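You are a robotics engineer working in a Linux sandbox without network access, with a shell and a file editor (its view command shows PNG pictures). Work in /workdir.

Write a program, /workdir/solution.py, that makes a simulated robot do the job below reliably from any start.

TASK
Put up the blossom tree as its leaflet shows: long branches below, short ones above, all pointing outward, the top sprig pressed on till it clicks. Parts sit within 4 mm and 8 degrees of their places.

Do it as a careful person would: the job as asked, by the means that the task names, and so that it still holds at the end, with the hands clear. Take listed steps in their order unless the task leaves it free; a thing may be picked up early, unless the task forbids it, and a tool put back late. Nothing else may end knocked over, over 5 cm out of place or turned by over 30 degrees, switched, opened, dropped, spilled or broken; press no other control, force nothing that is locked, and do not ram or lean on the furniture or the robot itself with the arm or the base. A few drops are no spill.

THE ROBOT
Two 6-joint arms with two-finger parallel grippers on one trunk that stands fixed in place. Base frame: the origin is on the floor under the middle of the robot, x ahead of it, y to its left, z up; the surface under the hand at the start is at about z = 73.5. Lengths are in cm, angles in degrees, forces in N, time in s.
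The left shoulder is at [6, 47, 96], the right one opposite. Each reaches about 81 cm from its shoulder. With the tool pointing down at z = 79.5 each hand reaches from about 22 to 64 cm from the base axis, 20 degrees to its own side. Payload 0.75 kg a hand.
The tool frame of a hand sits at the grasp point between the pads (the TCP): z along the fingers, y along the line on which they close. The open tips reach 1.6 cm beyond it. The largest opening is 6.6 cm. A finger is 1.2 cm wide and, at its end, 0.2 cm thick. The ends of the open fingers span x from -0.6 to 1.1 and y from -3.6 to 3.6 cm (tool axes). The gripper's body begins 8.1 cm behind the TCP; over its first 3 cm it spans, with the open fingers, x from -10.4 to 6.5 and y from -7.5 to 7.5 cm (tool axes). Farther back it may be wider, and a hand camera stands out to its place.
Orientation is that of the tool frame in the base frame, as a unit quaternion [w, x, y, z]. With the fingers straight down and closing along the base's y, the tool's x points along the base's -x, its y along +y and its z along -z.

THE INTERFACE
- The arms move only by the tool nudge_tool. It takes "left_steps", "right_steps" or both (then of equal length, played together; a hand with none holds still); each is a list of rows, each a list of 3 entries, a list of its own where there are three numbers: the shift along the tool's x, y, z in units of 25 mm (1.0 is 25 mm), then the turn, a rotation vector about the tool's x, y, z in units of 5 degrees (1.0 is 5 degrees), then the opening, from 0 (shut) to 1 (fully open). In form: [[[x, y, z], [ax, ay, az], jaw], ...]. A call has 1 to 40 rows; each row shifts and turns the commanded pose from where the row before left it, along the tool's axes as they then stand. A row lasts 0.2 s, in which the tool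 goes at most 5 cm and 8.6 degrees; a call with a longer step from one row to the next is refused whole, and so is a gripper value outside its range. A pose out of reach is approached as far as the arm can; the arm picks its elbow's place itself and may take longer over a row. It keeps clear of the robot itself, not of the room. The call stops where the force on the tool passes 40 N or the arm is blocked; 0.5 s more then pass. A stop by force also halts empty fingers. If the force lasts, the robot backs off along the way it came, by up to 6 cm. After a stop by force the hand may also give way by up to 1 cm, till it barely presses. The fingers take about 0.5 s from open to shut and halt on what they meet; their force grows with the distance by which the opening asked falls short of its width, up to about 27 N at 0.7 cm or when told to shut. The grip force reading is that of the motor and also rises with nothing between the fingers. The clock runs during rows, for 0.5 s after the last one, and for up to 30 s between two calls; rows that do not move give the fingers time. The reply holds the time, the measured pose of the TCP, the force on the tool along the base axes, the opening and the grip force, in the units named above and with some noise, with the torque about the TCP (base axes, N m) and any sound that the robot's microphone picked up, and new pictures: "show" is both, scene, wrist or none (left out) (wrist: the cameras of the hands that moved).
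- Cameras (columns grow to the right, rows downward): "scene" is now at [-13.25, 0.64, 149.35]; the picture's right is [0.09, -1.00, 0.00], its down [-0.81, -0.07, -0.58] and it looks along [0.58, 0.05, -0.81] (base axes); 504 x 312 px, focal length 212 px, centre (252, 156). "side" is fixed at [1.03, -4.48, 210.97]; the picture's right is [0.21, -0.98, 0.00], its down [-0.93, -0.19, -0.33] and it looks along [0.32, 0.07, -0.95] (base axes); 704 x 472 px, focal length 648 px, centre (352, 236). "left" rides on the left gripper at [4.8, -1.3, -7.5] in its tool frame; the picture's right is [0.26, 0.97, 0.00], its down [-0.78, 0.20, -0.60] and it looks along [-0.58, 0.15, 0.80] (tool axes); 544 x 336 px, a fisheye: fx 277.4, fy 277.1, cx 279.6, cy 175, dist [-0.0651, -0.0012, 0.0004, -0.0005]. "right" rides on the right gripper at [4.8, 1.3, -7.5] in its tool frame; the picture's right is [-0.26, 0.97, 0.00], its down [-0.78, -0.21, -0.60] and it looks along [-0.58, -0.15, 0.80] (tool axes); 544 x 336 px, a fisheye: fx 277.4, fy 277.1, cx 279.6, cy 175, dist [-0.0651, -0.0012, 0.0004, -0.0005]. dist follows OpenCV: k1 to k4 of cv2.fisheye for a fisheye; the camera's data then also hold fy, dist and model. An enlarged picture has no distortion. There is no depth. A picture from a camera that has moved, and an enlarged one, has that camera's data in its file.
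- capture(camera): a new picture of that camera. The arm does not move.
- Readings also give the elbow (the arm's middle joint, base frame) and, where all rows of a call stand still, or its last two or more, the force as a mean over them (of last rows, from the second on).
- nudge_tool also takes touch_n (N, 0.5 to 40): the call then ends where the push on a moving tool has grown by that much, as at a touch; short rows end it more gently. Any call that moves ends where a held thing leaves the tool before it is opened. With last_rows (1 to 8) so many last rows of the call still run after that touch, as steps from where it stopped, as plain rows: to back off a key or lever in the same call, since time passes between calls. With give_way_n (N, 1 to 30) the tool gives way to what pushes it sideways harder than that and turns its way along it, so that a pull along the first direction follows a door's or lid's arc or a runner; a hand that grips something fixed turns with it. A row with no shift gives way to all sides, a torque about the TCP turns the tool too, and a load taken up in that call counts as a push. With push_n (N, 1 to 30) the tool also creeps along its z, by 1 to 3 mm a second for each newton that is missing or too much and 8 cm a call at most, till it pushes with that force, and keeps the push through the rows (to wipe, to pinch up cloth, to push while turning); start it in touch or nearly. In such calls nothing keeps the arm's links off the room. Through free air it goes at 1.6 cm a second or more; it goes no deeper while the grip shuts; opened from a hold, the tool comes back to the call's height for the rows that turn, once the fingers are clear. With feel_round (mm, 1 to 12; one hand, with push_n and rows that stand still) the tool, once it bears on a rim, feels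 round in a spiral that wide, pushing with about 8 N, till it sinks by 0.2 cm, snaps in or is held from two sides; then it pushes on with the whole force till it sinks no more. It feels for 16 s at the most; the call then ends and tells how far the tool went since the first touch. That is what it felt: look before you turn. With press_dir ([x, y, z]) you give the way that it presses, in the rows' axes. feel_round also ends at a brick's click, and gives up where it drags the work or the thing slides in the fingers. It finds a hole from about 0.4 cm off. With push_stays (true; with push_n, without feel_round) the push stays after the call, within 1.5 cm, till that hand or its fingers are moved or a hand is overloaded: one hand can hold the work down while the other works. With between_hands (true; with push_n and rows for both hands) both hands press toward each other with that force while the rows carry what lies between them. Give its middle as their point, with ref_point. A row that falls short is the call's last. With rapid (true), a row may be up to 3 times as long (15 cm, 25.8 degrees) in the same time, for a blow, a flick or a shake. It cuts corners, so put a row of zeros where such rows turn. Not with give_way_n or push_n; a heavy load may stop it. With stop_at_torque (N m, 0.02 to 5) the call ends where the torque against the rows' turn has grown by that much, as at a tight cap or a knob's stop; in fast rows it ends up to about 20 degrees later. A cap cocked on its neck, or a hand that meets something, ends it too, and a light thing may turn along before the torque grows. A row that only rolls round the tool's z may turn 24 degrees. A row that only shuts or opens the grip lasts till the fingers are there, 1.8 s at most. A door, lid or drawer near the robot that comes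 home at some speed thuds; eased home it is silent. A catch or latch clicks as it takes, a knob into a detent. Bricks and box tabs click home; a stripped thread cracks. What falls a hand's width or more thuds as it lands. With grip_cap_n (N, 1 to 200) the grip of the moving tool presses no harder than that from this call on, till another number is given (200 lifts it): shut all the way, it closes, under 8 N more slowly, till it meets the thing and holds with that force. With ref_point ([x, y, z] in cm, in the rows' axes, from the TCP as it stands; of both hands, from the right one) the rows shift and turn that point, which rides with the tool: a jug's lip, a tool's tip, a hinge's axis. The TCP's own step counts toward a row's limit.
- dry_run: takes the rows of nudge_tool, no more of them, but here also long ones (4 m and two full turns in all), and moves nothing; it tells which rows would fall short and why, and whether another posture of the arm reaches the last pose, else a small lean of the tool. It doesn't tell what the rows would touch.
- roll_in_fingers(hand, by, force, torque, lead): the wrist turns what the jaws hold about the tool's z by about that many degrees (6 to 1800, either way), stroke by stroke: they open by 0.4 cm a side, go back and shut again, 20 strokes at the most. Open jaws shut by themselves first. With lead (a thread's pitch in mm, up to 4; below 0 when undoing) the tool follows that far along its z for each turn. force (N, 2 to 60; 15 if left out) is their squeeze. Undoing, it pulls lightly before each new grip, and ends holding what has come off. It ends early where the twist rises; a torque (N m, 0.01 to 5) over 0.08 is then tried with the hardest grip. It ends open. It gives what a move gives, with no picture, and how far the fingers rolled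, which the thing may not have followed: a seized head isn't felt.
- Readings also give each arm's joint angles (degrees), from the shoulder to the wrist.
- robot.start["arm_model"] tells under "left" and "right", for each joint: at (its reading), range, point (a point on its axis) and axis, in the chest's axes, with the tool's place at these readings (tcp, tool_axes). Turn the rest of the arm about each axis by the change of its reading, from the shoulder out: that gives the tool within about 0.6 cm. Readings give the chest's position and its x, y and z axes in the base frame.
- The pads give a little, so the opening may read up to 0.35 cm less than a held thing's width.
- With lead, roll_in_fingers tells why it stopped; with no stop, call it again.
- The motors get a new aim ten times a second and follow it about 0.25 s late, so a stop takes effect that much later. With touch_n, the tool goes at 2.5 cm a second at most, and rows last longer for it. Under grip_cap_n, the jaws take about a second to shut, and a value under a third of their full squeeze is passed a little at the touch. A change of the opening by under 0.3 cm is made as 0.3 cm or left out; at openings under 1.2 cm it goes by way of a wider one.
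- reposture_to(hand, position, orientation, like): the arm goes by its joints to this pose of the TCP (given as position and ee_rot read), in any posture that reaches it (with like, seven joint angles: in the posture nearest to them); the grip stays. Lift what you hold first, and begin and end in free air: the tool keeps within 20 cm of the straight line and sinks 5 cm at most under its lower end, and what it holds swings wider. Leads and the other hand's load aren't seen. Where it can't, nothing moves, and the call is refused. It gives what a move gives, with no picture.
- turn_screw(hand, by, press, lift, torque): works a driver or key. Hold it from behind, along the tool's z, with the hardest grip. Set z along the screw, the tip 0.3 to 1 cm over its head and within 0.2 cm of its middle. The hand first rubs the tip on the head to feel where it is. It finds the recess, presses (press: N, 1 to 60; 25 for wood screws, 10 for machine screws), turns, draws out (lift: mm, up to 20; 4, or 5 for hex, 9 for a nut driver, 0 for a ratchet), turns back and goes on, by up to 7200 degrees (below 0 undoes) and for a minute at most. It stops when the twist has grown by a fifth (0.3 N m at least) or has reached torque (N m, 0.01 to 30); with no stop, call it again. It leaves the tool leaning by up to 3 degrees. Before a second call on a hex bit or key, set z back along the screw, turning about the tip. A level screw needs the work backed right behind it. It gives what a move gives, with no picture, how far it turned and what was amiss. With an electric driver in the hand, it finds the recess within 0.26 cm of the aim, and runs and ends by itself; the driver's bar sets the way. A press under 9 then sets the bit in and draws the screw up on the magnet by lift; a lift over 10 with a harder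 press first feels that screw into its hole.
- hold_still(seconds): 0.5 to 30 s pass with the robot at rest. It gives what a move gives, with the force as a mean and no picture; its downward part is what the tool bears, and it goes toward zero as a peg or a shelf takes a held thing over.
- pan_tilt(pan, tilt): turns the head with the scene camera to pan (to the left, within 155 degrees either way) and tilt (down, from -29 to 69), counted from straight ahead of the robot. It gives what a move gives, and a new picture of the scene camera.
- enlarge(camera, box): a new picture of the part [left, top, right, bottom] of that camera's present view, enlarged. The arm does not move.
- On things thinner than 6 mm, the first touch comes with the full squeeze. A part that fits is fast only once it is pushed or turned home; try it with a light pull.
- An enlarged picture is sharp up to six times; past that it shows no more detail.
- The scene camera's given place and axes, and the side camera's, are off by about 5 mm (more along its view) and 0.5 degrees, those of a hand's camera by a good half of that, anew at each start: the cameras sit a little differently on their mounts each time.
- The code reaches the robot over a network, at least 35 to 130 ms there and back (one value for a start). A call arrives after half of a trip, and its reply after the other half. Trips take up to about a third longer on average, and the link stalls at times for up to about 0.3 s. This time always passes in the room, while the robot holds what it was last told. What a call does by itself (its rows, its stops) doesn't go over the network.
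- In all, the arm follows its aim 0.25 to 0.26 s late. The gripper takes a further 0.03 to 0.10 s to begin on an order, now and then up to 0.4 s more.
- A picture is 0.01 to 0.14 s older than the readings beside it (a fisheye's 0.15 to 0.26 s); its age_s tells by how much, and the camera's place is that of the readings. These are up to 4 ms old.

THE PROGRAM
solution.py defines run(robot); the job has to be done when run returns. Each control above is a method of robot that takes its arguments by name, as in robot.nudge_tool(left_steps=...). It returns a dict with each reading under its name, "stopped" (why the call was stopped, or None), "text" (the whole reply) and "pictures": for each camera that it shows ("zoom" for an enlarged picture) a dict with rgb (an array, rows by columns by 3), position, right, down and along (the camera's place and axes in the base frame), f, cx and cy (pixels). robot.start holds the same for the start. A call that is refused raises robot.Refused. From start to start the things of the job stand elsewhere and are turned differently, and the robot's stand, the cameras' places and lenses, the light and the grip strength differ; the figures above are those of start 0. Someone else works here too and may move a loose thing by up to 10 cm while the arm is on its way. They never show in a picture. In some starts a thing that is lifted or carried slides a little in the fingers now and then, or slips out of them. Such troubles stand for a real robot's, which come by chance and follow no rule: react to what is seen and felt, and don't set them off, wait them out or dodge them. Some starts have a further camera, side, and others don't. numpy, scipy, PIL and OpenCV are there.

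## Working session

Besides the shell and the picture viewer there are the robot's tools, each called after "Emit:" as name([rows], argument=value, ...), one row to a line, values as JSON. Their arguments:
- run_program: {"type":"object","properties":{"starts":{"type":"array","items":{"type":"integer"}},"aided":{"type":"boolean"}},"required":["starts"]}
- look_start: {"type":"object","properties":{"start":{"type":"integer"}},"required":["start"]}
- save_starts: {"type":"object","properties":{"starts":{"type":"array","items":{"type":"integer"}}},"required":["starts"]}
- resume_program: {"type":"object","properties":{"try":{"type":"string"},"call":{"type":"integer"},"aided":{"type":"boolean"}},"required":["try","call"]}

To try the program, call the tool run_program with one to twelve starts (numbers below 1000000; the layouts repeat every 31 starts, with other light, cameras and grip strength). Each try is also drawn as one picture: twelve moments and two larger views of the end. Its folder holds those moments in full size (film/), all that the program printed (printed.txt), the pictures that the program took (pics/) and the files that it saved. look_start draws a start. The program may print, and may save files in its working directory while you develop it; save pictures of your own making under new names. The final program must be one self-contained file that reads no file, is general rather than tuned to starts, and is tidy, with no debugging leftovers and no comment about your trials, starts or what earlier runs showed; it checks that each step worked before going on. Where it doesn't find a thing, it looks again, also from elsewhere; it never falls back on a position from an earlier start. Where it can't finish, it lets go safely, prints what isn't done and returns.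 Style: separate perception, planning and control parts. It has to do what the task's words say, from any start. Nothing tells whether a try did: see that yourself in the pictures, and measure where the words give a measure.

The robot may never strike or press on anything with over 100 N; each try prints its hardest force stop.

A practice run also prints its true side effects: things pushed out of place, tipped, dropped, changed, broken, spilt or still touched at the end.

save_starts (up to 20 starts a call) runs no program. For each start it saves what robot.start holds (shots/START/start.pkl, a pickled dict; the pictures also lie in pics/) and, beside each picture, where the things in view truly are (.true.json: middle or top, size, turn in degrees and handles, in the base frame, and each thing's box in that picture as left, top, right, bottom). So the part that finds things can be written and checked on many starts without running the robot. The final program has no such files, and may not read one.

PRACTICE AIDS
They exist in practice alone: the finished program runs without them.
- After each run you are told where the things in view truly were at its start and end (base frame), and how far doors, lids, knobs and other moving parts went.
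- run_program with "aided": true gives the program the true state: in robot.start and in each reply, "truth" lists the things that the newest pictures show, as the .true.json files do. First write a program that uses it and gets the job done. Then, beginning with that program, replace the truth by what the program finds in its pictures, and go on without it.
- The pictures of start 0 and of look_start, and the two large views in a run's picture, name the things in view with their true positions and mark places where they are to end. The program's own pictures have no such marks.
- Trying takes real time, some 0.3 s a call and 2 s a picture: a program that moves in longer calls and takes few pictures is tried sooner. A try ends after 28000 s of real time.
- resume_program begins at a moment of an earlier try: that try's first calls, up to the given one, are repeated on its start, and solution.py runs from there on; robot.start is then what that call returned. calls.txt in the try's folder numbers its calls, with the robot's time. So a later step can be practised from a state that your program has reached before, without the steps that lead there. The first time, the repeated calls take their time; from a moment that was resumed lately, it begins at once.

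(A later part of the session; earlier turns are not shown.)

```bash
cd /workdir && cat src/l_plan.py
```

```text
from operator import attrgetter
from k_control import *

HAND_OVER, DETOUR, NO_WAY, AWKWARD, BLOCKED, BURIED = 3.0, 12.0, 36.0, 6.0, 15.0, 9.0
LIFT, HOVER, POKE, MOST_SLIDES, MOST_POKES = 3.0, 1.2, 4.0, 5, 12
COST = attrgetter("cost")


def strain(q, slack=0.0):
    """Drawback of working in these postures; infinite near a limit or with a straight wrist."""
    margin = np.degrees(np.concatenate([np.minimum(q - JOINT_LOW, JOINT_HIGH - q), np.abs(q[..., 4:5]) - np.radians(5)], -1))
    cost = (1.5 * np.square(np.maximum(1 - margin / 18, 0)) + 2 * np.maximum(2.5 - margin, 0)).sum(-1)
    return np.where(margin.min(-1) < 2.5 - 2 * slack, np.inf, cost)


def action_costs(hand, now, things, tools, widths, slack=0.0):
    """For rows of tool poses to go through, with the fingers opened for a width and shut at the last: the drawback and the first posture."""
    q = np.moveaxis(inverse(hand, tools), -2, 1)
    cost = strain(q, slack).max(-1) + np.where(np.ptp(q, axis=2).max(-1) > 0.7, np.inf, travel(now, q[:, :, 0]) / 250)
    q, cost = q[np.arange(len(q)), cost.argmin(1)], cost.min(1)
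    gap, least = np.ones(len(q)), 0.15 - 0.2 * slack
    for width in np.unique(widths):
        reach, opened, shut = Reach(hand, things, width + PLAY), padded(width + PLAY), padded(width)
        for moment, balls in [*enumerate([opened] * tools.shape[1]), (-1, shut[shut[:, 2] > -7])]:
            rows = np.flatnonzero((widths == width) & (gap > least) & np.isfinite(cost))
            if len(rows):
                gap[rows] = np.minimum(gap[rows], clearance(things, carry(tools[rows, moment], balls), 1.0))
                if moment in (0, tools.shape[1] - 1):
                    gap[rows] = np.minimum(gap[rows], reach.arm_gap(q[rows, moment], 1.5) - 0.3)
    return np.where(gap > least, cost + 2.5 * (1 - gap) ** 2 + 25 * np.maximum(0.15 - gap, 0), np.inf), q[:, 0]


def coming(tools):
    """The tool poses of a grasp: backed off, half way, lifted, and at the thing."""
    return np.stack([tools @ shift(z=-BACK), tools @ shift(z=-BACK / 2), shift(z=LIFT) @ tools, tools], 1)


def leaving(tools, high):
    """The tool poses of a release: that high over the place, half way, backed off, half way, and at the place."""
    return np.stack([shift(z=high) @ tools, shift(z=high / 2) @ tools, tools @ shift(z=-BACK), tools @ shift(z=-BACK / 2), tools], 1)


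def tree(trunk, filled):
    """Shapes and poses of a trunk with these places filled."""
    return [(TRUNK.shape, trunk)] + [(PLACES[index][0].shape, trunk @ PLACES[index][1]) for index in filled]


def pushed(model, T, point, stroke):
    """Where a lying part ends when this point of it is pushed along a level stroke."""
    balls = carry(T, model.shape.balls)
    levers, weights = np.r_[balls[:, :3], [point]] * [1, 1, 0], balls[:, 3] ** 2
    levers -= np.average(levers[:-1], 0, weights)
    squares = np.square(levers).sum(1)
    return moved(T, np.r_[stroke, np.cross(levers[-1], stroke) / (np.average(squares[:-1], 0, weights) + squares[-1])], point)


class Pick(NamedTuple):
    """A way to get at a thing; with a stroke, the fingers don't grip it but push it, to where it is expected to end."""
    cost: float
    body: Body = None
    hand: str = None
    grasp: Grasp = None
    posture: np.ndarray = None
    stroke: np.ndarray = None
    end: np.ndarray = None


class Slide(NamedTuple):
    """A move of the whole tree over the board, its first straight leg, and the loose parts in its way."""
    cost: float
    leg: np.ndarray
    whole: np.ndarray
    struck: set


NO_SLIDE = Slide(0.0, np.eye(4), np.eye(4), set())


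class Planner:
    """Chooses parts, grasps, hand-overs and seats, each by the least drawback."""

    def __init__(self, room):
        self.room, self.misses, self.dead_ends = room, [], 0
        self.slide, self.slides_left, self.pokes_left = NO_SLIDE, MOST_SLIDES, MOST_POKES

    def scenery(self, *without):
        """All but the arms; the fingertips may brush the board."""
        return self.room.things(without) + self.room.furniture(sunk=0.3)

    def all_puts(self, model, things, seat, slack=0.0):
        """The drawback of each firm grasp (columns) of each hand (rows) for setting a part on its seat."""
        grasps = grasps_for(model)
        tools, widths = leaving(seat @ grasps.tool[:grasps.firm], DEPTH[model.name] + HOVER), grasps.width[:grasps.firm]
        own = np.where(on_peg(model, grasps.point), np.inf, grasps.cost)[:grasps.firm]
        return np.array([action_costs(hand, self.room.posture(hand), things, tools, widths, slack)[0] for hand in HANDS]) + own

    def ease(self, pot, trunk, places, filled):
        """The least drawback of filling each of these places of a tree that stands so."""
        things = [(POT.shape, pot)] + self.room.furniture()
        return np.array([min(self.all_puts(PLACES[index][0], things + tree(trunk, set(filled) - {index}), trunk @ PLACES[index][1]).min(), BLOCKED)
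                         for index in places])

    def seats(self, model):
        """Where the next part of this kind may go: the drawback, and the pose in its host's frame."""
        room, pot = self.room, self.room.place(self.room.pot)
        if model is TRUNK:
            costs = np.array([self.ease(pot, pot @ seat, range(4, 8), range(7)).sum() for seat in TRUNK_SEATS])
            return list(zip(0.5 * (costs - costs.min()), TRUNK_SEATS))
        if model is SPRIG:
            return [(0.0, PLACES[-1][1] @ turn(2, angle)) for angle in range(0, 360, 5)]
        free, trunk = [k for k, place in enumerate(PLACES) if place[0] is model and k not in room.mounted], room.place(room.trunk)
        loss = self.ease(pot, trunk, free, [*room.mounted, *free]) - self.ease(pot, trunk, free, room.mounted)
        return [(loss.max() - own, PLACES[k][1]) for own, k in zip(loss, free)]

    def outlook(self, model, seats, without):
        """The drawback still to come, with hand-overs, once a hand (rows) has a part with a firm grasp (columns)."""
        grasps, things, host = grasps_for(model), self.scenery(*without), self.room.place(self.room.host(model))
        ahead = np.min([drawback + risk + self.all_puts(model, things, host @ seat, slack)
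                        for drawback, seat in seats for slack, risk in ((0.0, 0.0), (0.7, AWKWARD))], 0)
        for _ in range(3):
            ahead = np.minimum(ahead, HAND_OVER + 0.5 * grasps.cost[:grasps.firm] + (grasps.pairs + ahead[::-1, None]).min(-1))
        return ahead

    def pick_costs(self, model, T, things, slack=1.0):
        """The drawback, and the first posture, of each grasp (columns) of each hand (rows) for a part that lies so."""
        grasps = grasps_for(model)
        cost, q = zip(*(action_costs(hand, self.room.posture(hand), things, coming(T @ grasps.tool), grasps.width, slack) for hand in HANDS))
        return np.array(cost) + 0.3 * grasps.cost, np.array(q)

    def missed(self, body):
        """The grasp sites of the picks that have been begun, and not finished, where this thing is."""
        return [site for spot, site in self.misses if norm(spot - self.room.middle(body)) < 3]

    def best_pick(self, bodies, ahead=None, slack=1.0):
        """The best way to take one of the bodies; a grasp with no way onward serves to lay it down anew."""
        picks = [Pick(np.inf)]
        for body in bodies:
            grasps, T, things = grasps_for(body.model), self.room.place(body), self.scenery(body)
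            cost, q = self.pick_costs(body.model, T, things, slack)
            cost[:, :grasps.firm] += 2 * DETOUR if ahead is None else np.minimum(ahead, 2 * DETOUR)
            cost[:, grasps.firm:] += 2 * DETOUR
            if self.room.plugged(body):
                levers, straight_wrist = np.linalg.norm(grasps.point[:, :2], axis=1), np.maximum(1 - np.abs(q[..., 4]) / 0.45, 0)
                cost += 0.8 * levers + 20 * (levers > 0.5) * straight_wrist
            cost += 4 * (self.room.gap(body.model, shift(z=LIFT) @ T, [body]) < -0.3)
            missed = self.missed(body)
            cost += RANDOM.uniform(1, 3, cost.shape) * len(missed) + DETOUR * np.maximum((grasps.site[:, None] == missed).sum(1) - 1, 0)
            side, k = np.unravel_index(cost.argmin(), cost.shape)
            picks.append(Pick(cost[side, k], body, HANDS[side], grasps.each[k], q[side, k]))
        return min(picks, key=COST)

    def firm_pick(self, body):
        pick = self.best_pick([body], 0.0)
        if not pick.body or pick.grasp.rough:
            raise Setback(f"the {body.model.name} can't be got at")
        return pick

    def grown(self, model):
        """The tree as it will stand once all parts of this kind are on it."""
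        room = self.room
        trunk = room.place(room.trunk) if room.planted else room.place(room.pot) @ TRUNK_SEATS[0]
        return tree(trunk, range({TRUNK: 0, LONG: 4}.get(model, 7)))

    def access(self, model, T, things, ahead=0.0):
        """The least drawback of a grasp on a part that lies so among these things."""
        costs, firm = self.pick_costs(model, T, things)[0], grasps_for(model).firm
        return min((costs[:, :firm] + ahead).min(), costs[:, firm:].min(initial=NO_WAY) + np.min(ahead) + DETOUR, NO_WAY)

    def near_parts(self):
        room = self.room
        return [part for part in room.loose() if part.sure and norm((room.middle(part) - room.middle(room.pot))[:2]) < 28]

    def endangered(self, model):
        """The loose parts that will be hard to get at once all parts of this kind are on the tree."""
        room, grown, near = self.room, self.grown(model), self.near_parts()
        losses = [np.ptp([self.access(part.model, room.place(part), self.scenery(part) + more) for more in ([], grown)]) for part in near]
        return [near[k] for k in np.argsort(losses)[::-1] if losses[k] > 2.5]

    def next_pick(self):
        """What to take next, and whether it is only to be moved aside."""
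        room, model = self.room, self.room.due()
        if pick := room.planted and self.plan_slide() or self.plan_poke():
            return pick, True
        due = [room.trunk] if model is TRUNK else [part for part in room.loose() if part.sure and part.model is model]
        endangered = self.endangered(model)
        urgent = [part for part in endangered if part in due][:1]
        for part in endangered:
            if part not in urgent and (pick := self.best_pick([part])).body:
                return pick, True
        ahead = self.outlook(model, self.seats(model), due * (model is TRUNK))
        for bodies in (urgent, due):
            if (pick := self.best_pick(bodies, ahead)).body:
                return pick, False
        for body in due:
            for part in room.loose():
                if part is not body and part.sure and self.hinders(part, body) and (pick := self.best_pick([part])).body:
                    return pick, True
        return self.best_pick(due, ahead, slack=1.5 + 0.5 * RANDOM.random()), False

    def hinders(self, part, body):
        return np.isfinite(self.pick_costs(body.model, self.room.place(body), self.scenery(body, part))[0]).any()

    def moved_tree(self, move):
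        return [(shape, move @ T) for shape, T in self.room.things(self.room.parts)]

    def awkwardness(self, move):
        """How hard the free places are to fill, after this move of the whole tree."""
        room = self.room
        pot, trunk = move @ room.place(room.pot), move @ room.place(room.trunk)
        costs = [self.ease(pot, trunk, [k], range(4 if k < 4 else 7))[0] for k in range(len(PLACES)) if k not in room.mounted]
        return 0.7 * max(costs) + 0.3 * np.mean(costs)

    def hardship(self):
        """The same as the tree stands; it counts as blocked once parts keep being laid down for want of a way to their seats."""
        return BLOCKED if self.dead_ends > 3 else self.awkwardness(np.eye(4))

    def burdens(self, move):
        """How hard each part near the tree is to get at, after this move of the whole tree."""
        things = self.moved_tree(move) + self.room.furniture(sunk=0.3)
        return np.array([self.access(part.model, self.room.place(part), things) for part in self.near_parts()])

    def legs(self, before, turns):
        """The straight slides of the whole tree, from where an earlier move has taken it, that keep it on the board and off the holders."""
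        room = self.room
        pot, board = before @ room.place(room.pot), room.place(room.board)
        balls = np.concatenate([carry(T, shape.balls) for shape, T in self.moved_tree(before)])

        def clear(gaps):
            return (gaps >= np.minimum(gaps[0] + np.linspace(-0.1, 0.6, len(gaps)), 0.6)).all()

        for far, heading, yaw in grid((4.4, 8, 12), range(60, 301, 30), turns):
            step = np.r_[spin(2, np.radians(heading)) @ [far, 0, 0], 0, 0, np.radians(yaw)]
            moves = np.array([moved(np.eye(4), t * step, pot[:3, 3]) for t in np.linspace(0, 1, 8)])
            swept, inside = carry(moves, balls), (BOARD_HALF - np.abs((inv(board) @ moves @ pot)[:, :2, 3])).min(1)
            if clear(clearance(room.furniture()[2:], swept)) and inside.min() > min(inside[0] - 0.5, 6):
                struck = {part for part in room.loose() if not clear(clearance([(part.model.shape, room.place(part))], swept))}
                yield Slide(0.25 * far + 0.01 * abs(yaw), moves[-1], moves[-1] @ before, struck)

    def detours(self):
        """Slides in two legs, one for each place that they lead to."""
        slides = [Slide(first.cost + second.cost, first.leg, second.whole, first.struck | second.struck)
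                  for first in self.legs(np.eye(4), [0]) for second in self.legs(first.whole, [0])]
        pot = self.room.middle(self.room.pot)
        return {tuple(apply(slide.whole, pot) // 4): slide for slide in sorted(slides, key=COST, reverse=True)}.values()

    def gainful(self, slides):
        """Of these slides, best first, those that are worth their trouble; they also count the parts that they would bury as struck."""
        now, burdens, near, options = self.hardship(), self.burdens(np.eye(4)), self.near_parts(), []
        buried = burdens == NO_WAY
        for slide in slides:
            relief, after = now - self.awkwardness(slide.whole), self.burdens(slide.whole)
            hindering = slide.struck | {part for part, loss in zip(near, after - burdens) if loss > 2.5}
            gain = (relief if now >= AWKWARD else min(relief, 0)) + BURIED * (after[buried] < NO_WAY).sum() - slide.cost - 0.7 * len(hindering)
            if gain > 0 and not any(part in slide.struck for part, lost in zip(near, buried) if lost):
                options.append(slide._replace(cost=-gain, struck=hindering))
        return sorted(options, key=COST)

    def plan_slide(self):
        """If the tree stands too far off, or buries a part: a pick of its trunk to slide it by, or of a part in the way of that."""
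        room, self.slide = self.room, NO_SLIDE
        if not self.slides_left or self.hardship() < AWKWARD and NO_WAY not in self.burdens(np.eye(4)):
            return None
        trunk, grasps = room.place(room.trunk), grasps_for(TRUNK)
        cost, q = self.pick_costs(TRUNK, trunk, self.scenery(room.trunk))
        for slide in self.gainful(self.legs(np.eye(4), (-20, 0, 20))) or self.gainful(self.detours()):
            things = [thing for thing in self.moved_tree(slide.leg) if thing[0] is not TRUNK.shape] + room.furniture()
            total = cost + self.pick_costs(TRUNK, slide.leg @ trunk, things)[0] + 0.5 * grasps.point[:, 2]
            side, k = np.unravel_index(total.argmin(), total.shape)
            pick = self.best_pick(slide.struck) if slide.struck else Pick(total[side, k], room.trunk, HANDS[side], grasps.each[k], q[side, k])
            if np.isfinite(total[side, k]) and pick.body:
                self.slide = slide
                return pick
        return None

    def strokes(self, body, count=40000):
        """Ways to set the fingertips down beside a lying part and draw them through it, easiest first."""
        room, T, tools = self.room, self.room.place(body), all_turns()[all_turns()[:, 2, 2] < -0.55]
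        balls, fingertips = carry(T, body.model.shape.balls), carry(tools, gripper(PLAY).balls[gripper(PLAY).balls[:, 2] > 0])
        floor = (balls[:, 2] - balls[:, 3]).min() - room.floor_gap(body.model, T[None])[0]
        tools[:, :3, 3] = -1.6 * tools[:, :3, 2]
        tools[:, 2, 3] = floor + 0.45 - (fingertips[..., 2] - fingertips[..., 3]).min(-1)
        tools, targets = RANDOM.choice(tools, count), RANDOM.choice(balls[balls[:, 2] < balls[:, 2].min() + 1.2], count)
        headings, runs = spin(2, RANDOM.uniform(0, 2 * np.pi, count))[..., 0], targets[:, 3:] + RANDOM.uniform(1, 4, (count, 1))
        tools[:, :2, 3] += (targets[:, :3] - runs * headings)[:, :2]
        strokes, picks = (runs + POKE - 1) * headings, []
        for hand in HANDS:
            rows = np.flatnonzero(in_range(inverse(hand, tools)).any(1))[:4000]
            swept = np.stack([tools[rows]] * 4 + [tools[rows] @ shift(z=-BACK)], 1)
            swept[:, :, :3, 3] += np.array([0, 0.33, 0.67, 1, 1])[:, None] * strokes[rows, None]
            (come, postures), (sweep, _) = (action_costs(hand, room.posture(hand), things, poses, np.zeros(len(rows)), 1.0)
                                            for things, poses in ((self.scenery(), coming(tools[rows])), (self.scenery(body), swept)))
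            picks += [Pick(cost, body, hand, Grasp(inv(T) @ tools[k], 0.0, apply(inv(T) @ tools[k], UP)), q, strokes[k],
                           pushed(body.model, T, targets[k, :3], POKE * headings[k]))
                      for k, cost, q in zip(rows, come + sweep, postures) if np.isfinite(cost)]
        return sorted(picks, key=COST)

    def plight(self, part, end):
        """Drawback of pushing a part to a pose: for being far off, near the board's edge or near other things, and for running into them."""
        room, start, shape = self.room, self.room.place(part), part.model.shape
        gaps = clearance(room.things([part]) + room.furniture()[2:], carry(np.array([start, blend(start, end, 0.5), end]), shape.balls))
        far = min(norm(end[:3, 3] - shoulder) for shoulder in SHOULDER.values())
        beyond = (np.abs(apply(inv(room.place(room.board)) @ end, shape.middle)[:2]) - BOARD_HALF).max()
        return max(far - 55, 0) + 2 * max(beyond + 5, 0) - gaps[2] + NO_WAY * (gaps.min() < min(gaps[0], 0) - 0.2)

    def best_poke(self, part, things):
        picks = [pick._replace(cost=0.3 * pick.cost + self.plight(part, pick.end)) for pick in self.strokes(part)[:600]]
        picks = [pick._replace(cost=pick.cost + 0.5 * self.access(part.model, pick.end, things)) for pick in sorted(picks, key=COST)[:40]]
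        return min(picks, key=COST, default=Pick(np.inf))

    def plan_poke(self):
        """If a part lies where it can't be gripped, or keeps being missed: a push that leaves it better placed."""
        room, things = self.room, self.moved_tree(np.eye(4)) + self.room.furniture(sunk=0.3)
        for part in room.loose() if self.pokes_left else ():
            if part.sure and not room.plugged(part) and (len(self.missed(part)) > 3 or self.access(part.model, room.place(part), things) == NO_WAY):
                if (pick := self.best_poke(part, things)).cost < self.plight(part, room.place(part)) + 0.5 * NO_WAY:
                    return pick
        return None

    def best_put(self, body, seats):
        """For a part as it is held: the drawback, the seat, and the posture over it."""
        room, (drawbacks, poses) = self.room, map(np.array, zip(*seats))
        tools = room.place(room.host(body.model)) @ poses @ inv(room.belief.value[body])
        cost, q = action_costs(body.hand, room.posture(body.hand), self.scenery(body), leaving(tools, DEPTH[body.model.name] + HOVER),
                               np.full(len(seats), body.grasp.width), slack=1.0)
        cost += drawbacks + body.failures * RANDOM.uniform(0, 3, len(cost))
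        return cost.min(), poses[cost.argmin()], q[cost.argmin()]

    def takes(self, body, ahead):
        """The drawback of each firm grasp with which the other hand could take the part over."""
        grasps, hold = grasps_for(body.model), inv(self.room.belief.value[body])
        onward = ahead[HANDS.index(OTHER[body.hand])]
        cost = HAND_OVER + grasps.beside(hold, body.grasp.width, np.isfinite(onward) & grasps.apart_from(apply(hold, [0, 0, 0.9]))) + onward
        return cost + body.failures * RANDOM.uniform(0, 1.5, len(cost))

    def meeting(self, body, grasp):
        """Postures, over the board and low, in which one hand offers the part and the other comes up to it."""
        room, giver, taker = self.room, body.hand, OTHER[body.hand]
        board, things, T = room.place(room.board), self.scenery(body), np.tile(all_turns(), (4, 1, 1))
        spots = RANDOM.uniform([-30, -24, 9], [0, 24, 36], (len(T), 3))
        T[:, :3, 3] = apply(board, spots) - apply(T, [body.model.shape.middle])[:, 0]
        giving, taking = T @ inv(room.belief.value[body]), T @ grasp.tool
        cost = 0.05 * spots[:, 2] + 0.12 * np.maximum(-22 - spots[:, 0], 0)
        for hand, tools in ((giver, giving), (taker, taking)):
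            q = inverse(hand, tools)
            cost = cost + (strain(q) + travel(room.posture(hand), q) / 150).min(1)
        order = np.argsort(cost)[:min(800, np.isfinite(cost).sum())]
        order = order[clearance(things, carry(T[order], body.model.shape.balls)) > SAFE_GAP + 0.5] if len(order) else order
        if not len(order):
            return None
        backed = [np.stack([tools[order] @ shift(z=-back) for back in backs], 1) for tools, backs in ((giving, (0, BACK)), (taking, (BACK, 0)))]
        (give, offered), (take, poised) = (action_costs(hand, room.posture(hand), things, tools, np.full(len(order), width))
                                           for hand, tools, width in zip((giver, taker), backed, (body.grasp.width, grasp.width)))
        total = cost[order] + give + take
        for k in np.argsort(total)[:min(20, np.isfinite(total).sum())]:
            gaps = [Reach(hand, things + [(arm_shape(OTHER[hand], other), np.eye(4))], 2).gap(q)
                    for hand, q, other in ((giver, offered[k], poised[k]), (taker, poised[k], offered[k]))]
            if min(gaps) > 1.5:
                return offered[k], poised[k]
        return None

    def open_spots(self, body):
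        """Ways to lay a held part flat on the board, clear of the rest: drawbacks, its poses, and the postures over them."""
        room, model, hand = self.room, body.model, body.hand
        balls = carry(all_turns(), model.shape.balls)
        lowest = (balls[..., 2] - balls[..., 3]).min(-1)
        weight = np.average(balls[..., 2], -1, model.shape.balls[:, 3] ** 2) - lowest
        turns = RANDOM.integers(len(weight), size=12000)
        T, cost = all_turns()[turns], 3 * (weight - weight.min())[turns]
        T[:, :2, 3] = RANDOM.uniform([-28, -25], [8, 25], (len(T), 2)) - apply(T, [model.shape.middle])[:, 0, :2]
        T[:, 2, 3] = 0.1 - lowest[turns]
        on_board = (np.abs(apply(T, model.shape.balls[:, :3])[..., :2]) < np.array(BOARD_HALF) - 1.5).all((1, 2))
        T, others = room.place(room.board) @ T, room.things([body]) + room.furniture()[2:]
        cost += np.where(on_board, 0, np.inf) + strain(inverse(hand, T @ inv(room.belief.value[body]))).min(1)
        if room.known(room.pot):
            pots = apply(np.array([self.slide.leg, self.slide.whole]), [room.middle(room.pot)])[:, 0, :2]
            cost += 0.4 * np.maximum(22 - np.linalg.norm(apply(T, [model.shape.middle])[..., :2] - pots, axis=-1).min(1), 0)
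        T, cost = T[np.argsort(cost)[:1500]], np.sort(cost)[:1500]
        gap = clearance(others, carry(T, model.shape.balls))
        action, q = action_costs(hand, room.posture(hand), self.scenery(body), leaving(T @ inv(room.belief.value[body]), LIFT),
                                 np.full(len(T), body.grasp.width), slack=0.5)
        cost += action + np.where(gap > 0.7, 3 - gap, np.inf)
        if not np.isfinite(cost).any():
            raise Setback(f"there is no room to lay the {model.name} down")
        return cost, T, q

    def waiting_place(self, body):
        """A posture over an open spot, if possible where the other hand's camera can come."""
        cost, T, q = self.open_spots(body)
        return q[(cost + 0.1 * np.abs(T[:, 1, 3]) + RANDOM.uniform(0, 2, len(cost))).argmin()]

    def resting_place(self, body):
        """The posture over an open spot from which the part is easily taken on its way again."""
        room, model, (cost, T, q) = self.room, body.model, self.open_spots(body)
        if not (room.known(room.pot) and room.known(room.trunk)):
            return q[cost.argmin()]
        ahead = self.outlook(model, self.seats(model), [body]) if model is room.due() else 0.0
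        things = self.scenery(body) + [(shape, self.slide.whole @ T) for shape, T in self.grown(SPRIG) if model is not TRUNK]
        tried = np.argsort(cost + RANDOM.uniform(0, 5, len(cost)))[:min(30, np.isfinite(cost).sum())]
        return q[min(tried, key=lambda k: cost[k] + self.access(model, T[k], things, ahead))]
```

```bash
cd /workdir && ls runs/053_start340 runs/054_start340 runs/055_start340 runs/051_start340 && cat runs/051_start340/printed.txt | head -60 && sed -n 120,200p runs/051_start340/calls.txt | cut -c1-220
```

```text
runs/051_start340:
calls.txt
film
film.png
pics
printed.txt
solution.py

runs/053_start340:
calls.txt
film
film.png
left.png
pics
printed.txt
right.png
scene.png
side.png
solution.py

runs/054_start340:
calls.txt
film
film.png
left.png
pics
printed.txt
right.png
scene.png
side.png
solution.py

runs/055_start340:
calls.txt
film
film.png
left.png
pics
printed.txt
right.png
scene.png
side.png
solution.py
Setback: the long does not go in.
Setback: the left arm stopped: stopped in row 26 (left hand): the force on the tool passed its limit at 43 N (the readings are from after the stop); the commanded pose is now the measured one.
Setback: the left arm did not get where it was sent.
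Setback: the long has slipped out of the left hand.
Giving up: not found: trunk.
Not mounted: long, long, long, long, short, short, short, sprig
120 237.1 s enlarge
121 248.7 s nudge_tool
122 248.8 s enlarge
123 250.4 s nudge_tool
124 252.2 s nudge_tool
125 255.2 s nudge_tool
126 256.4 s nudge_tool
127 258.2 s nudge_tool
128 258.3 s enlarge
129 258.4 s enlarge
130 263.2 s nudge_tool
131 271.5 s nudge_tool
132 275.2 s nudge_tool
133 275.3 s enlarge
134 275.4 s enlarge
135 275.4 s enlarge
136 277.2 s nudge_tool
137 277.3 s enlarge
138 277.4 s enlarge
139 277.5 s enlarge
140 279.2 s nudge_tool
141 281.0 s nudge_tool
142 282.8 s nudge_tool
143 284.6 s nudge_tool
144 286.4 s nudge_tool
145 288.0 s nudge_tool
146 288.1 s enlarge
147 288.1 s enlarge
148 288.2 s enlarge
149 290.2 s nudge_tool
150 290.3 s enlarge
151 290.4 s enlarge
152 290.5 s enlarge
153 291.9 s nudge_tool
154 293.7 s nudge_tool
155 295.6 s nudge_tool
156 297.4 s nudge_tool
157 299.2 s nudge_tool
158 300.8 s nudge_tool
159 300.9 s enlarge
160 301.0 s enlarge
161 301.1 s enlarge
162 302.9 s nudge_tool
163 302.9 s enlarge
164 303.1 s enlarge
165 303.1 s enlarge
166 304.8 s nudge_tool
167 306.8 s nudge_tool
168 308.6 s nudge_tool
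169 310.4 s nudge_tool
170 312.1 s nudge_tool
171 313.9 s nudge_tool
172 314.0 s enlarge
173 314.1 s enlarge
174 314.2 s enlarge
175 316.0 s nudge_tool
176 316.1 s enlarge
177 316.2 s enlarge
178 316.3 s enlarge
179 317.9 s nudge_tool
180 319.7 s nudge_tool
181 321.5 s nudge_tool
182 323.3 s nudge_tool
183 325.1 s nudge_tool
184 325.1 s enlarge
185 325.2 s enlarge
186 325.3 s enlarge
187 327.0 s nudge_tool
188 329.4 s nudge_tool
189 332.8 s nudge_tool
190 333.7 s reposture_to
191 339.9 s nudge_tool
192 341.1 s nudge_tool
193 342.0 s reposture_to
194 343.6 s nudge_tool
195 344.8 s nudge_tool
196 345.8 s reposture_to
197 351.8 s nudge_tool
198 353.0 s nudge_tool
199 354.4 s nudge_tool
200 359.2 s nudge_tool
```

```bash
cd /workdir && ls runs/051_start340/pics | sed -n 1,200p | tr '\n' ' '; cat runs/053_start340/printed.txt; cat dev/use.sh; cat dev/probe.py | head -150
```

```text
000_left.json 000_left.png 000_right.json 000_right.png 000_scene.json 000_scene.png 000_side.json 000_side.png 006_scene.json 006_scene.png 007_zoom.json 007_zoom.png 008_zoom.json 008_zoom.png 009_zoom.json 009_zoom.png 010_zoom.json 010_zoom.png 011_zoom.json 011_zoom.png 012_zoom.json 012_zoom.png 013_zoom.json 013_zoom.png 014_zoom.json 014_zoom.png 015_zoom.json 015_zoom.png 018_zoom.json 018_zoom.png 021_zoom.json 021_zoom.png 023_zoom.json 023_zoom.png 025_zoom.json 025_zoom.png 029_zoom.json 029_zoom.png 033_zoom.json 033_zoom.png 036_zoom.json 036_zoom.png 038_zoom.json 038_zoom.png 041_zoom.json 041_zoom.png 043_zoom.json 043_zoom.png 047_zoom.json 047_zoom.png 050_zoom.json 050_zoom.png 052_zoom.json 052_zoom.png 055_zoom.json 055_zoom.png 057_zoom.json 057_zoom.png 060_zoom.json 060_zoom.png 062_zoom.json 062_zoom.png 065_zoom.json 065_zoom.png 068_zoom.json 068_zoom.png 070_zoom.json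 070_zoom.png 073_zoom.json 073_zoom.png 075_zoom.json 075_zoom.png 078_zoom.json 078_zoom.png 080_zoom.json 080_zoom.png 083_zoom.json 083_zoom.png 085_zoom.json 085_zoom.png 088_zoom.json 088_zoom.png 090_zoom.json 090_zoom.png 093_zoom.json 093_zoom.png 100_zoom.json 100_zoom.png 101_zoom.json 101_zoom.png 104_zoom.json 104_zoom.png 105_zoom.json 105_zoom.png 106_zoom.json 106_zoom.png 109_zoom.json 109_zoom.png 110_zoom.json 110_zoom.png 111_zoom.json 111_zoom.png 119_zoom.json 119_zoom.png 120_zoom.json 120_zoom.png 121_zoom.json 121_zoom.png 125_zoom.json 125_zoom.png 126_zoom.json 126_zoom.png 127_zoom.json 127_zoom.png 130_zoom.json 130_zoom.png 143_zoom.json 143_zoom.png 144_zoom.json 144_zoom.png 147_zoom.json 147_zoom.png 153_zoom.json 153_zoom.png 154_zoom.json 154_zoom.png 159_zoom.json 159_zoom.png 160_zoom.json 160_zoom.png 161_zoom.json 161_zoom.png 164_zoom.json 164_zoom.png 165_zoom.json 165_zoom.png 166_zoom.json 166_zoom.png 173_zoom.json 173_zoom.png 174_zoom.json 174_zoom.png 175_zoom.json 175_zoom.png 177_zoom.json 177_zoom.png 178_zoom.json 178_zoom.png 179_zoom.json 179_zoom.png 187_zoom.json 187_zoom.png 188_zoom.json 188_zoom.png 189_zoom.json 189_zoom.png 191_zoom.json 191_zoom.png 192_zoom.json 192_zoom.png 193_zoom.json 193_zoom.png 201_zoom.json 201_zoom.png 202_zoom.json 202_zoom.png 203_zoom.json 203_zoom.png 205_zoom.json 205_zoom.png 206_zoom.json 206_zoom.png 207_zoom.json 207_zoom.png 214_zoom.json 214_zoom.png 215_zoom.json 215_zoom.png 216_zoom.json 216_zoom.png 232_scene.json 232_scene.png 233_zoom.json 233_zoom.png 234_zoom.json 234_zoom.png 235_zoom.json 235_zoom.png 236_zoom.json 236_zoom.png 237_zoom.json 237_zoom.png 238_zoom.json 238_zoom.png 239_zoom.json 239_zoom.png 240_zoom.json 240_zoom.png 241_zoom.json 241_zoom.png left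 [48.68, -16.58, 90.32] [58.1, 62.4, 0.0, 50.9, 25.3, -17.9, 89.5] [-5.9, 7.4, 5.7] 0.78
right [51.35, -26.45, 88.17] [17.9, 19.4, 0.0, 106.3, 35.0, 29.1, -79.6] [-0.5, -0.3, 0.7] 6.6
#!/bin/bash
# solution.py := instrumented development version; optional checkpoint to resume from
cat > /workdir/solution.py <<EOT
import sys; sys.path[:0]=['/workdir/dev','/workdir/src']
import probe
def run(robot): probe.main(robot,'$1' or None)
EOT
# instrumentation for practice runs: log file, overlays, checkpoints
import sys,os,time,pickle,io,traceback
import numpy as np, cv2
import n_job as K
from n_job import *
np.set_printoptions(precision=2,suppress=True,linewidth=200)
CENTRE={'long':[5.3,0,2.35],'short':[2.95,-.3,2.2],'sprig':[0,0,3.6],'trunk':[0,0,8.35],'pot':[0,0,2.7]}
S=dict(calls=0,t=0,n=0,truth=None,lengths=None,depth=0,reply=None)
def tilt_of(T): return np.degrees(np.arccos(np.clip(T[2, 2], -1, 1)))
def log(*a):
    with open('log.txt','a') as f: print(f"[{S['calls']} {S['t']:.0f}s]"+' '*S['depth'],*a,file=f)
class Spy:
    def __init__(s,robot): s._r=robot; s.start=robot.start; s.Refused=robot.Refused
    def __getattr__(s,name):
        def call(**k):
            try: r=getattr(s._r,name)(**k)
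            except s.Refused as e: S['calls']+=1; log('!! refused',name,e); raise
            S['calls']+=1; S['t']=r.get('time_s',S['t'])
            if r.get('truth'): S['truth']=r['truth']['things'] if isinstance(r['truth'],dict) else r['truth']
            if 'time_s' in r and name!='enlarge': S['reply']=r
            odd=[l for l in r['text'].splitlines() if l.startswith('heard')]
            if r['stopped'] or any('heard' in l for l in odd): log('!!',name,r['stopped'],' | '.join(odd)[:300])
            return r
        return call
def draw(v,T,model,im=None,col=(255,0,255)):
    if im is None: im=v.smooth[:,:,::-1].astype(np.uint8).copy()
    X=model.outline(inv(T)[:3,3],3/v.scale)[0]; Y=apply(T,X); Y=Y[Y[:,2]>3]
    for u in v.pixel(Y): cv2.circle(im,(int(round(u[0])),int(round(u[1]))),0,col,-1)
    return im
def overlay(room,views,bodies,good,tag,poses=None):
    ims=[]
    for v in views:
        im=v.smooth[:,:,::-1].astype(np.uint8).copy()
        for b in bodies:
            if room.known(b): draw(v,inv(room.belief.camera(v))@room.belief.place(b,v.joints),b.model,im,(255,0,255) if b in good else (255,255,0))
        ims.append(im if len(views)==1 and v.camera=='scene' else cv2.resize(im,(int(im.shape[1]*440/im.shape[0]),440),interpolation=cv2.INTER_AREA))
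    if ims: os.makedirs('ov',exist_ok=True); cv2.imwrite(f"ov/{S['calls']:04d}_{tag}.jpg",np.hstack(ims),[cv2.IMWRITE_JPEG_QUALITY,88])
def versus(body,T):
    if not S['truth']: return ''
    c=apply(T,CENTRE[body.model.name]); ts=[t for t in S['truth'] if body.model.name in t['name']]
    if not ts: return ''
    t=min(ts,key=lambda t:norm(c-t['centre'])); return f"truth d{c-t['centre']} tilt {tilt_of(T):.1f}|{t['tilt']} yaw {yaw_of(T):.1f}|{t['yaw']}"
_trace=Belief.trace
def trace(self,pairs,guesses,*a):
    out=_trace(self,pairs,guesses,*a)
    if S['lengths'] is None: S['lengths']=' '.join(f"{p[0].camera[0]}:{p[1].model.name[:2]} {l[0]:.0f}/{l[1]:.0f}" for p,l in zip(pairs,out[1]))
    return out
Belief.trace=trace
_vinit=View.__init__
def vinit(self,*a): _vinit(self,*a); self.args=a
View.__init__=vinit
def frozen(eyes,*a):
    f=io.BytesIO(); P(f).dump((eyes.room,a)); return f.getvalue()
def dump(state,views,tag):
    if S.get('offline'): return
    os.makedirs('dump',exist_ok=True)
    pickle.dump((state,[({**v.args[0],'rgb':cv2.imencode('.png',v.args[0]['rgb'])[1]},*v.args[1:]) for v in views]),open(f"dump/{S['calls']:04d}_{tag}.pkl",'wb'))
def undump(file):
    class U(pickle.Unpickler):
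        def persistent_load(s,k): return MODELS[k]
    state,views=pickle.load(open(file,'rb')); room,a=U(io.BytesIO(state)).load(); E=Eyes.__new__(Eyes); E.room=room; S['offline']=True
    return E,[View({**v[0],'rgb':cv2.imdecode(v[0]['rgb'],1)},*v[1:]) for v in views],a
_observe=Eyes.observe
def observe(self,views,*bodies):
    R=self.room; before=[R.place(b) for b in bodies]; S['lengths']=None; state=frozen(self,*bodies); out=_observe(self,views,*bodies)
    if len(out)<len(bodies) and not S.get('quiet'): dump(state,views,'lost')
    if not S.get('quiet'):
        log('obs',S['lengths'],'->',' '.join(f"{b.model.name} {apart(R.place(b),T,b.model.shape.middle)[0]:.2f}cm {apart(R.place(b),T)[1]:.1f}d {versus(b,R.place(b))}" if b in out else f'{b.model.name} LOST' for b,T in zip(bodies,before)))
        overlay(R,views,bodies,out,'_'.join(b.model.name for b in bodies))
    return out
Eyes.observe=observe
_find=Eyes.find_parts
def find_parts(self,views,*a,**k):
    R=self.room; old=[b for b in R.parts if b.sure]; dump(frozen(self,*a),views,'parts'); S['quiet']=True; _find(self,views,*a,**k); S['quiet']=False; new=[b for b in R.parts if b not in old or not b.sure]
    log('parts',' '.join(f"{b.model.name[:2]}{R.middle(b).round().astype(int)[:2]}/{tilt_of(R.place(b)):.0f}{'' if b.sure else '?'}" for b in (new if not a else [b for b in new if norm(R.middle(b)-a[0])<10])),f'sure {sum(b.sure for b in R.parts)} of {len(R.parts)}')
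    overlay(R,views,R.parts+([] if a else [R.pot,R.trunk]),[b for b in R.parts if b.sure],'parts')
Eyes.find_parts=find_parts
def short(a):
    if isinstance(a,Body): return a.model.name
    if isinstance(a,Model): return a.name
    if isinstance(a,Grasp): return f'site{a.site}'+'R'*a.rough
    if isinstance(a,Pick): return f'{short(a.body)} {a.hand} {short(a.grasp)} cost {a.cost:.1f}'
    if isinstance(a,set): return str([m.name for m in a])
    if isinstance(a,np.ndarray): return str(np.degrees(a).round().astype(int)) if a.shape==(6,) else ''
    return f'{a:.1f}' if isinstance(a,float) else str(a) if isinstance(a,(str,int,np.integer)) else ''
def traced(cls,*names):
    for name in names:
        def wrap_(f,name=name):
            def g(self,*a,**k):
                log(name,*[short(x) for x in a]); S['depth']+=1
                try: return f(self,*a,**k)
                finally: S['depth']-=1
            return g
        if hasattr(cls,name): setattr(cls,name,wrap_(getattr(cls,name)))
_settle=Arm.settle
def settle(self,goal,away,point,*a,**k):
    e=apart(self.tool,goal,point); n=S['calls']; _settle(self,goal,away,point,*a,**k); f=apart(self.tool,goal,point); log(f"settle {e[0]:.2f} {e[1]:.1f}d -> {f[0]:.2f} {f[1]:.1f}d in {S['calls']-n}")
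Arm.settle=settle
_slide=Arm.slide
def slide(self,goal,*a,**k):
    try: _slide(self,goal,*a,**k)
    finally:
        e=apart(self.tool,goal)
        if e[0]>.45 or sys._getframe(1).f_code.co_name=='come_up' and 'free' in k: log('slide',sys._getframe(1).f_code.co_name,apply(inv(goal),self.tool[:3,3]),f'{e[1]:.1f}d F',S['reply'][self.hand+'_ft_force'])
Arm.slide=slide
_grip=Arm.grip
def grip(self,opening,*a,**k):
    out=_grip(self,opening,*a,**k)
    if opening==0: log('shut',self.hand,out,S['reply'][self.hand+'_gripper_force'])
    return out
Arm.grip=grip
_compare=Skills.compare
def compare(self,body,seat):
    out=_compare(self,body,seat); R=self.room; d=inv(R.place(R.host(body.model))@seat)@R.place(body)
    log('offset',self.offset(body,seat),np.degrees(rotvec(d[:3,:3])).round(1),'F',body.hand and S['reply'][body.hand+'_ft_force']); return out
Skills.compare=compare
_follow=Arm.follow
def follow(self,*a,**k):
    _follow(self,*a,**k)
    if k.get('force'): log('press',k['force'][1][2],'F',S['reply'][self.hand+'_ft_force'],self.tool[:3,3])
Arm.follow=follow
_init=Setback.__init__
def init(self,*a): _init(self,*a); log('SETBACK',*a)
Setback.__init__=init
for _n in ('best_put','takes','seats','endangered'):
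    def _w(f,n=_n):
        def g(self,*a,**k):
            t=time.process_time(); o=f(self,*a,**k)
            if n!='endangered' or o: log(n,f'{o[0]:.1f}' if n=='best_put' else f'{o.min():.1f}' if n=='takes' else [(b.model.name,self.room.middle(b).round()) for b in o] if n=='endangered' else np.array([x[0] for x in o])[:4])
            return o
        return g
    setattr(Planner,_n,_w(getattr(Planner,_n)))
MODELS={m.name:m for m in (POT,TRUNK,SPRIG,BOARD,LONG,SHORT)}
class P(pickle.Pickler):
    def persistent_id(s,o): return o.name if isinstance(o,Model) else 'robot' if type(o) is Link else None
def save(job,tag=''):
    job.eyes.lenses={c:{**l,'rgb':np.zeros(l['rgb'].shape[:2]+(0,))} for c,l in job.eyes.lenses.items()}
    os.makedirs('ck',exist_ok=True); P(open(f"ck/{S['calls']}.pkl",'wb')).dump(job)
def restore(file,robot=None):
    link=robot and Link(Spy(robot),None)
    class U(pickle.Unpickler):
        def persistent_load(s,k): return link if k=='robot' else MODELS[k]
    S['calls']=int(os.path.basename(file)[:-4]); J=U(open(file,'rb')).load()
    if link: link.room=J.room
    J.planner.misses=[m for m in J.planner.misses if isinstance(m,tuple)]
    return J
_command=Arm.command
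def command(self,aims,pace=1.0,rest=0,**k):
    b=(self.aim.copy(),self.read.copy(),self.extra.copy(),S['t'])
    try: return _command(self,aims,pace,rest,**k)
```

View /workdir/runs/053_start340/side.png

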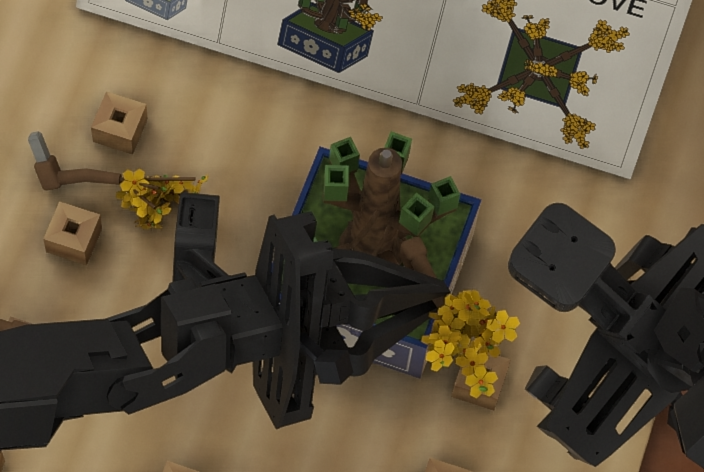

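View /workdir/runs/053_start340/right.png

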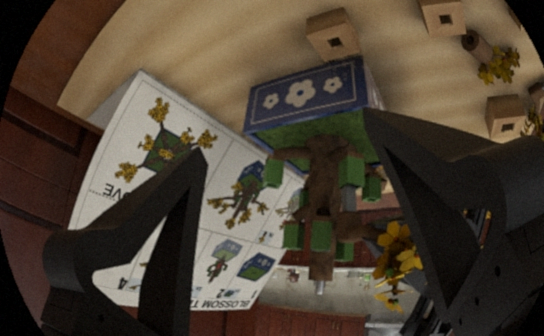

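View /workdir/runs/053_start340/left.png

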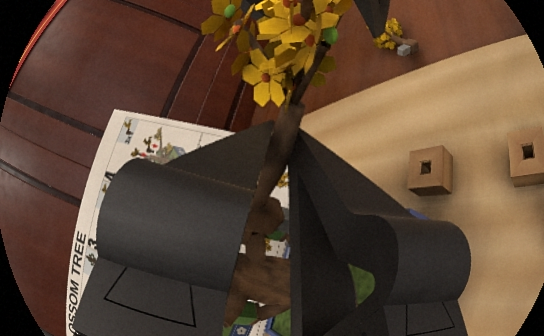

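```bash
cd /workdir && cat > dev/q.py <<'E'
import cv2,numpy as np,json
d='runs/051_start340/pics/'
rows=[]
for ids in ([160,165,174,178],[188,192,202,206],[215,159,177,214]):
    ims=[]
    for i in ids:
        im=cv2.imread(f'{d}{i:03d}_zoom.png'); im=cv2.resize(im,(480,480),interpolation=cv2.INTER_AREA); cv2.putText(im,str(i),(5,25),0,0.8,(255,255,255),2); ims.append(im)
    rows.append(np.hstack(ims))
cv2.imwrite('/tmp/a.png',np.vstack(rows))
E
dev/py dev/q.py
```

```text
(no output)
```

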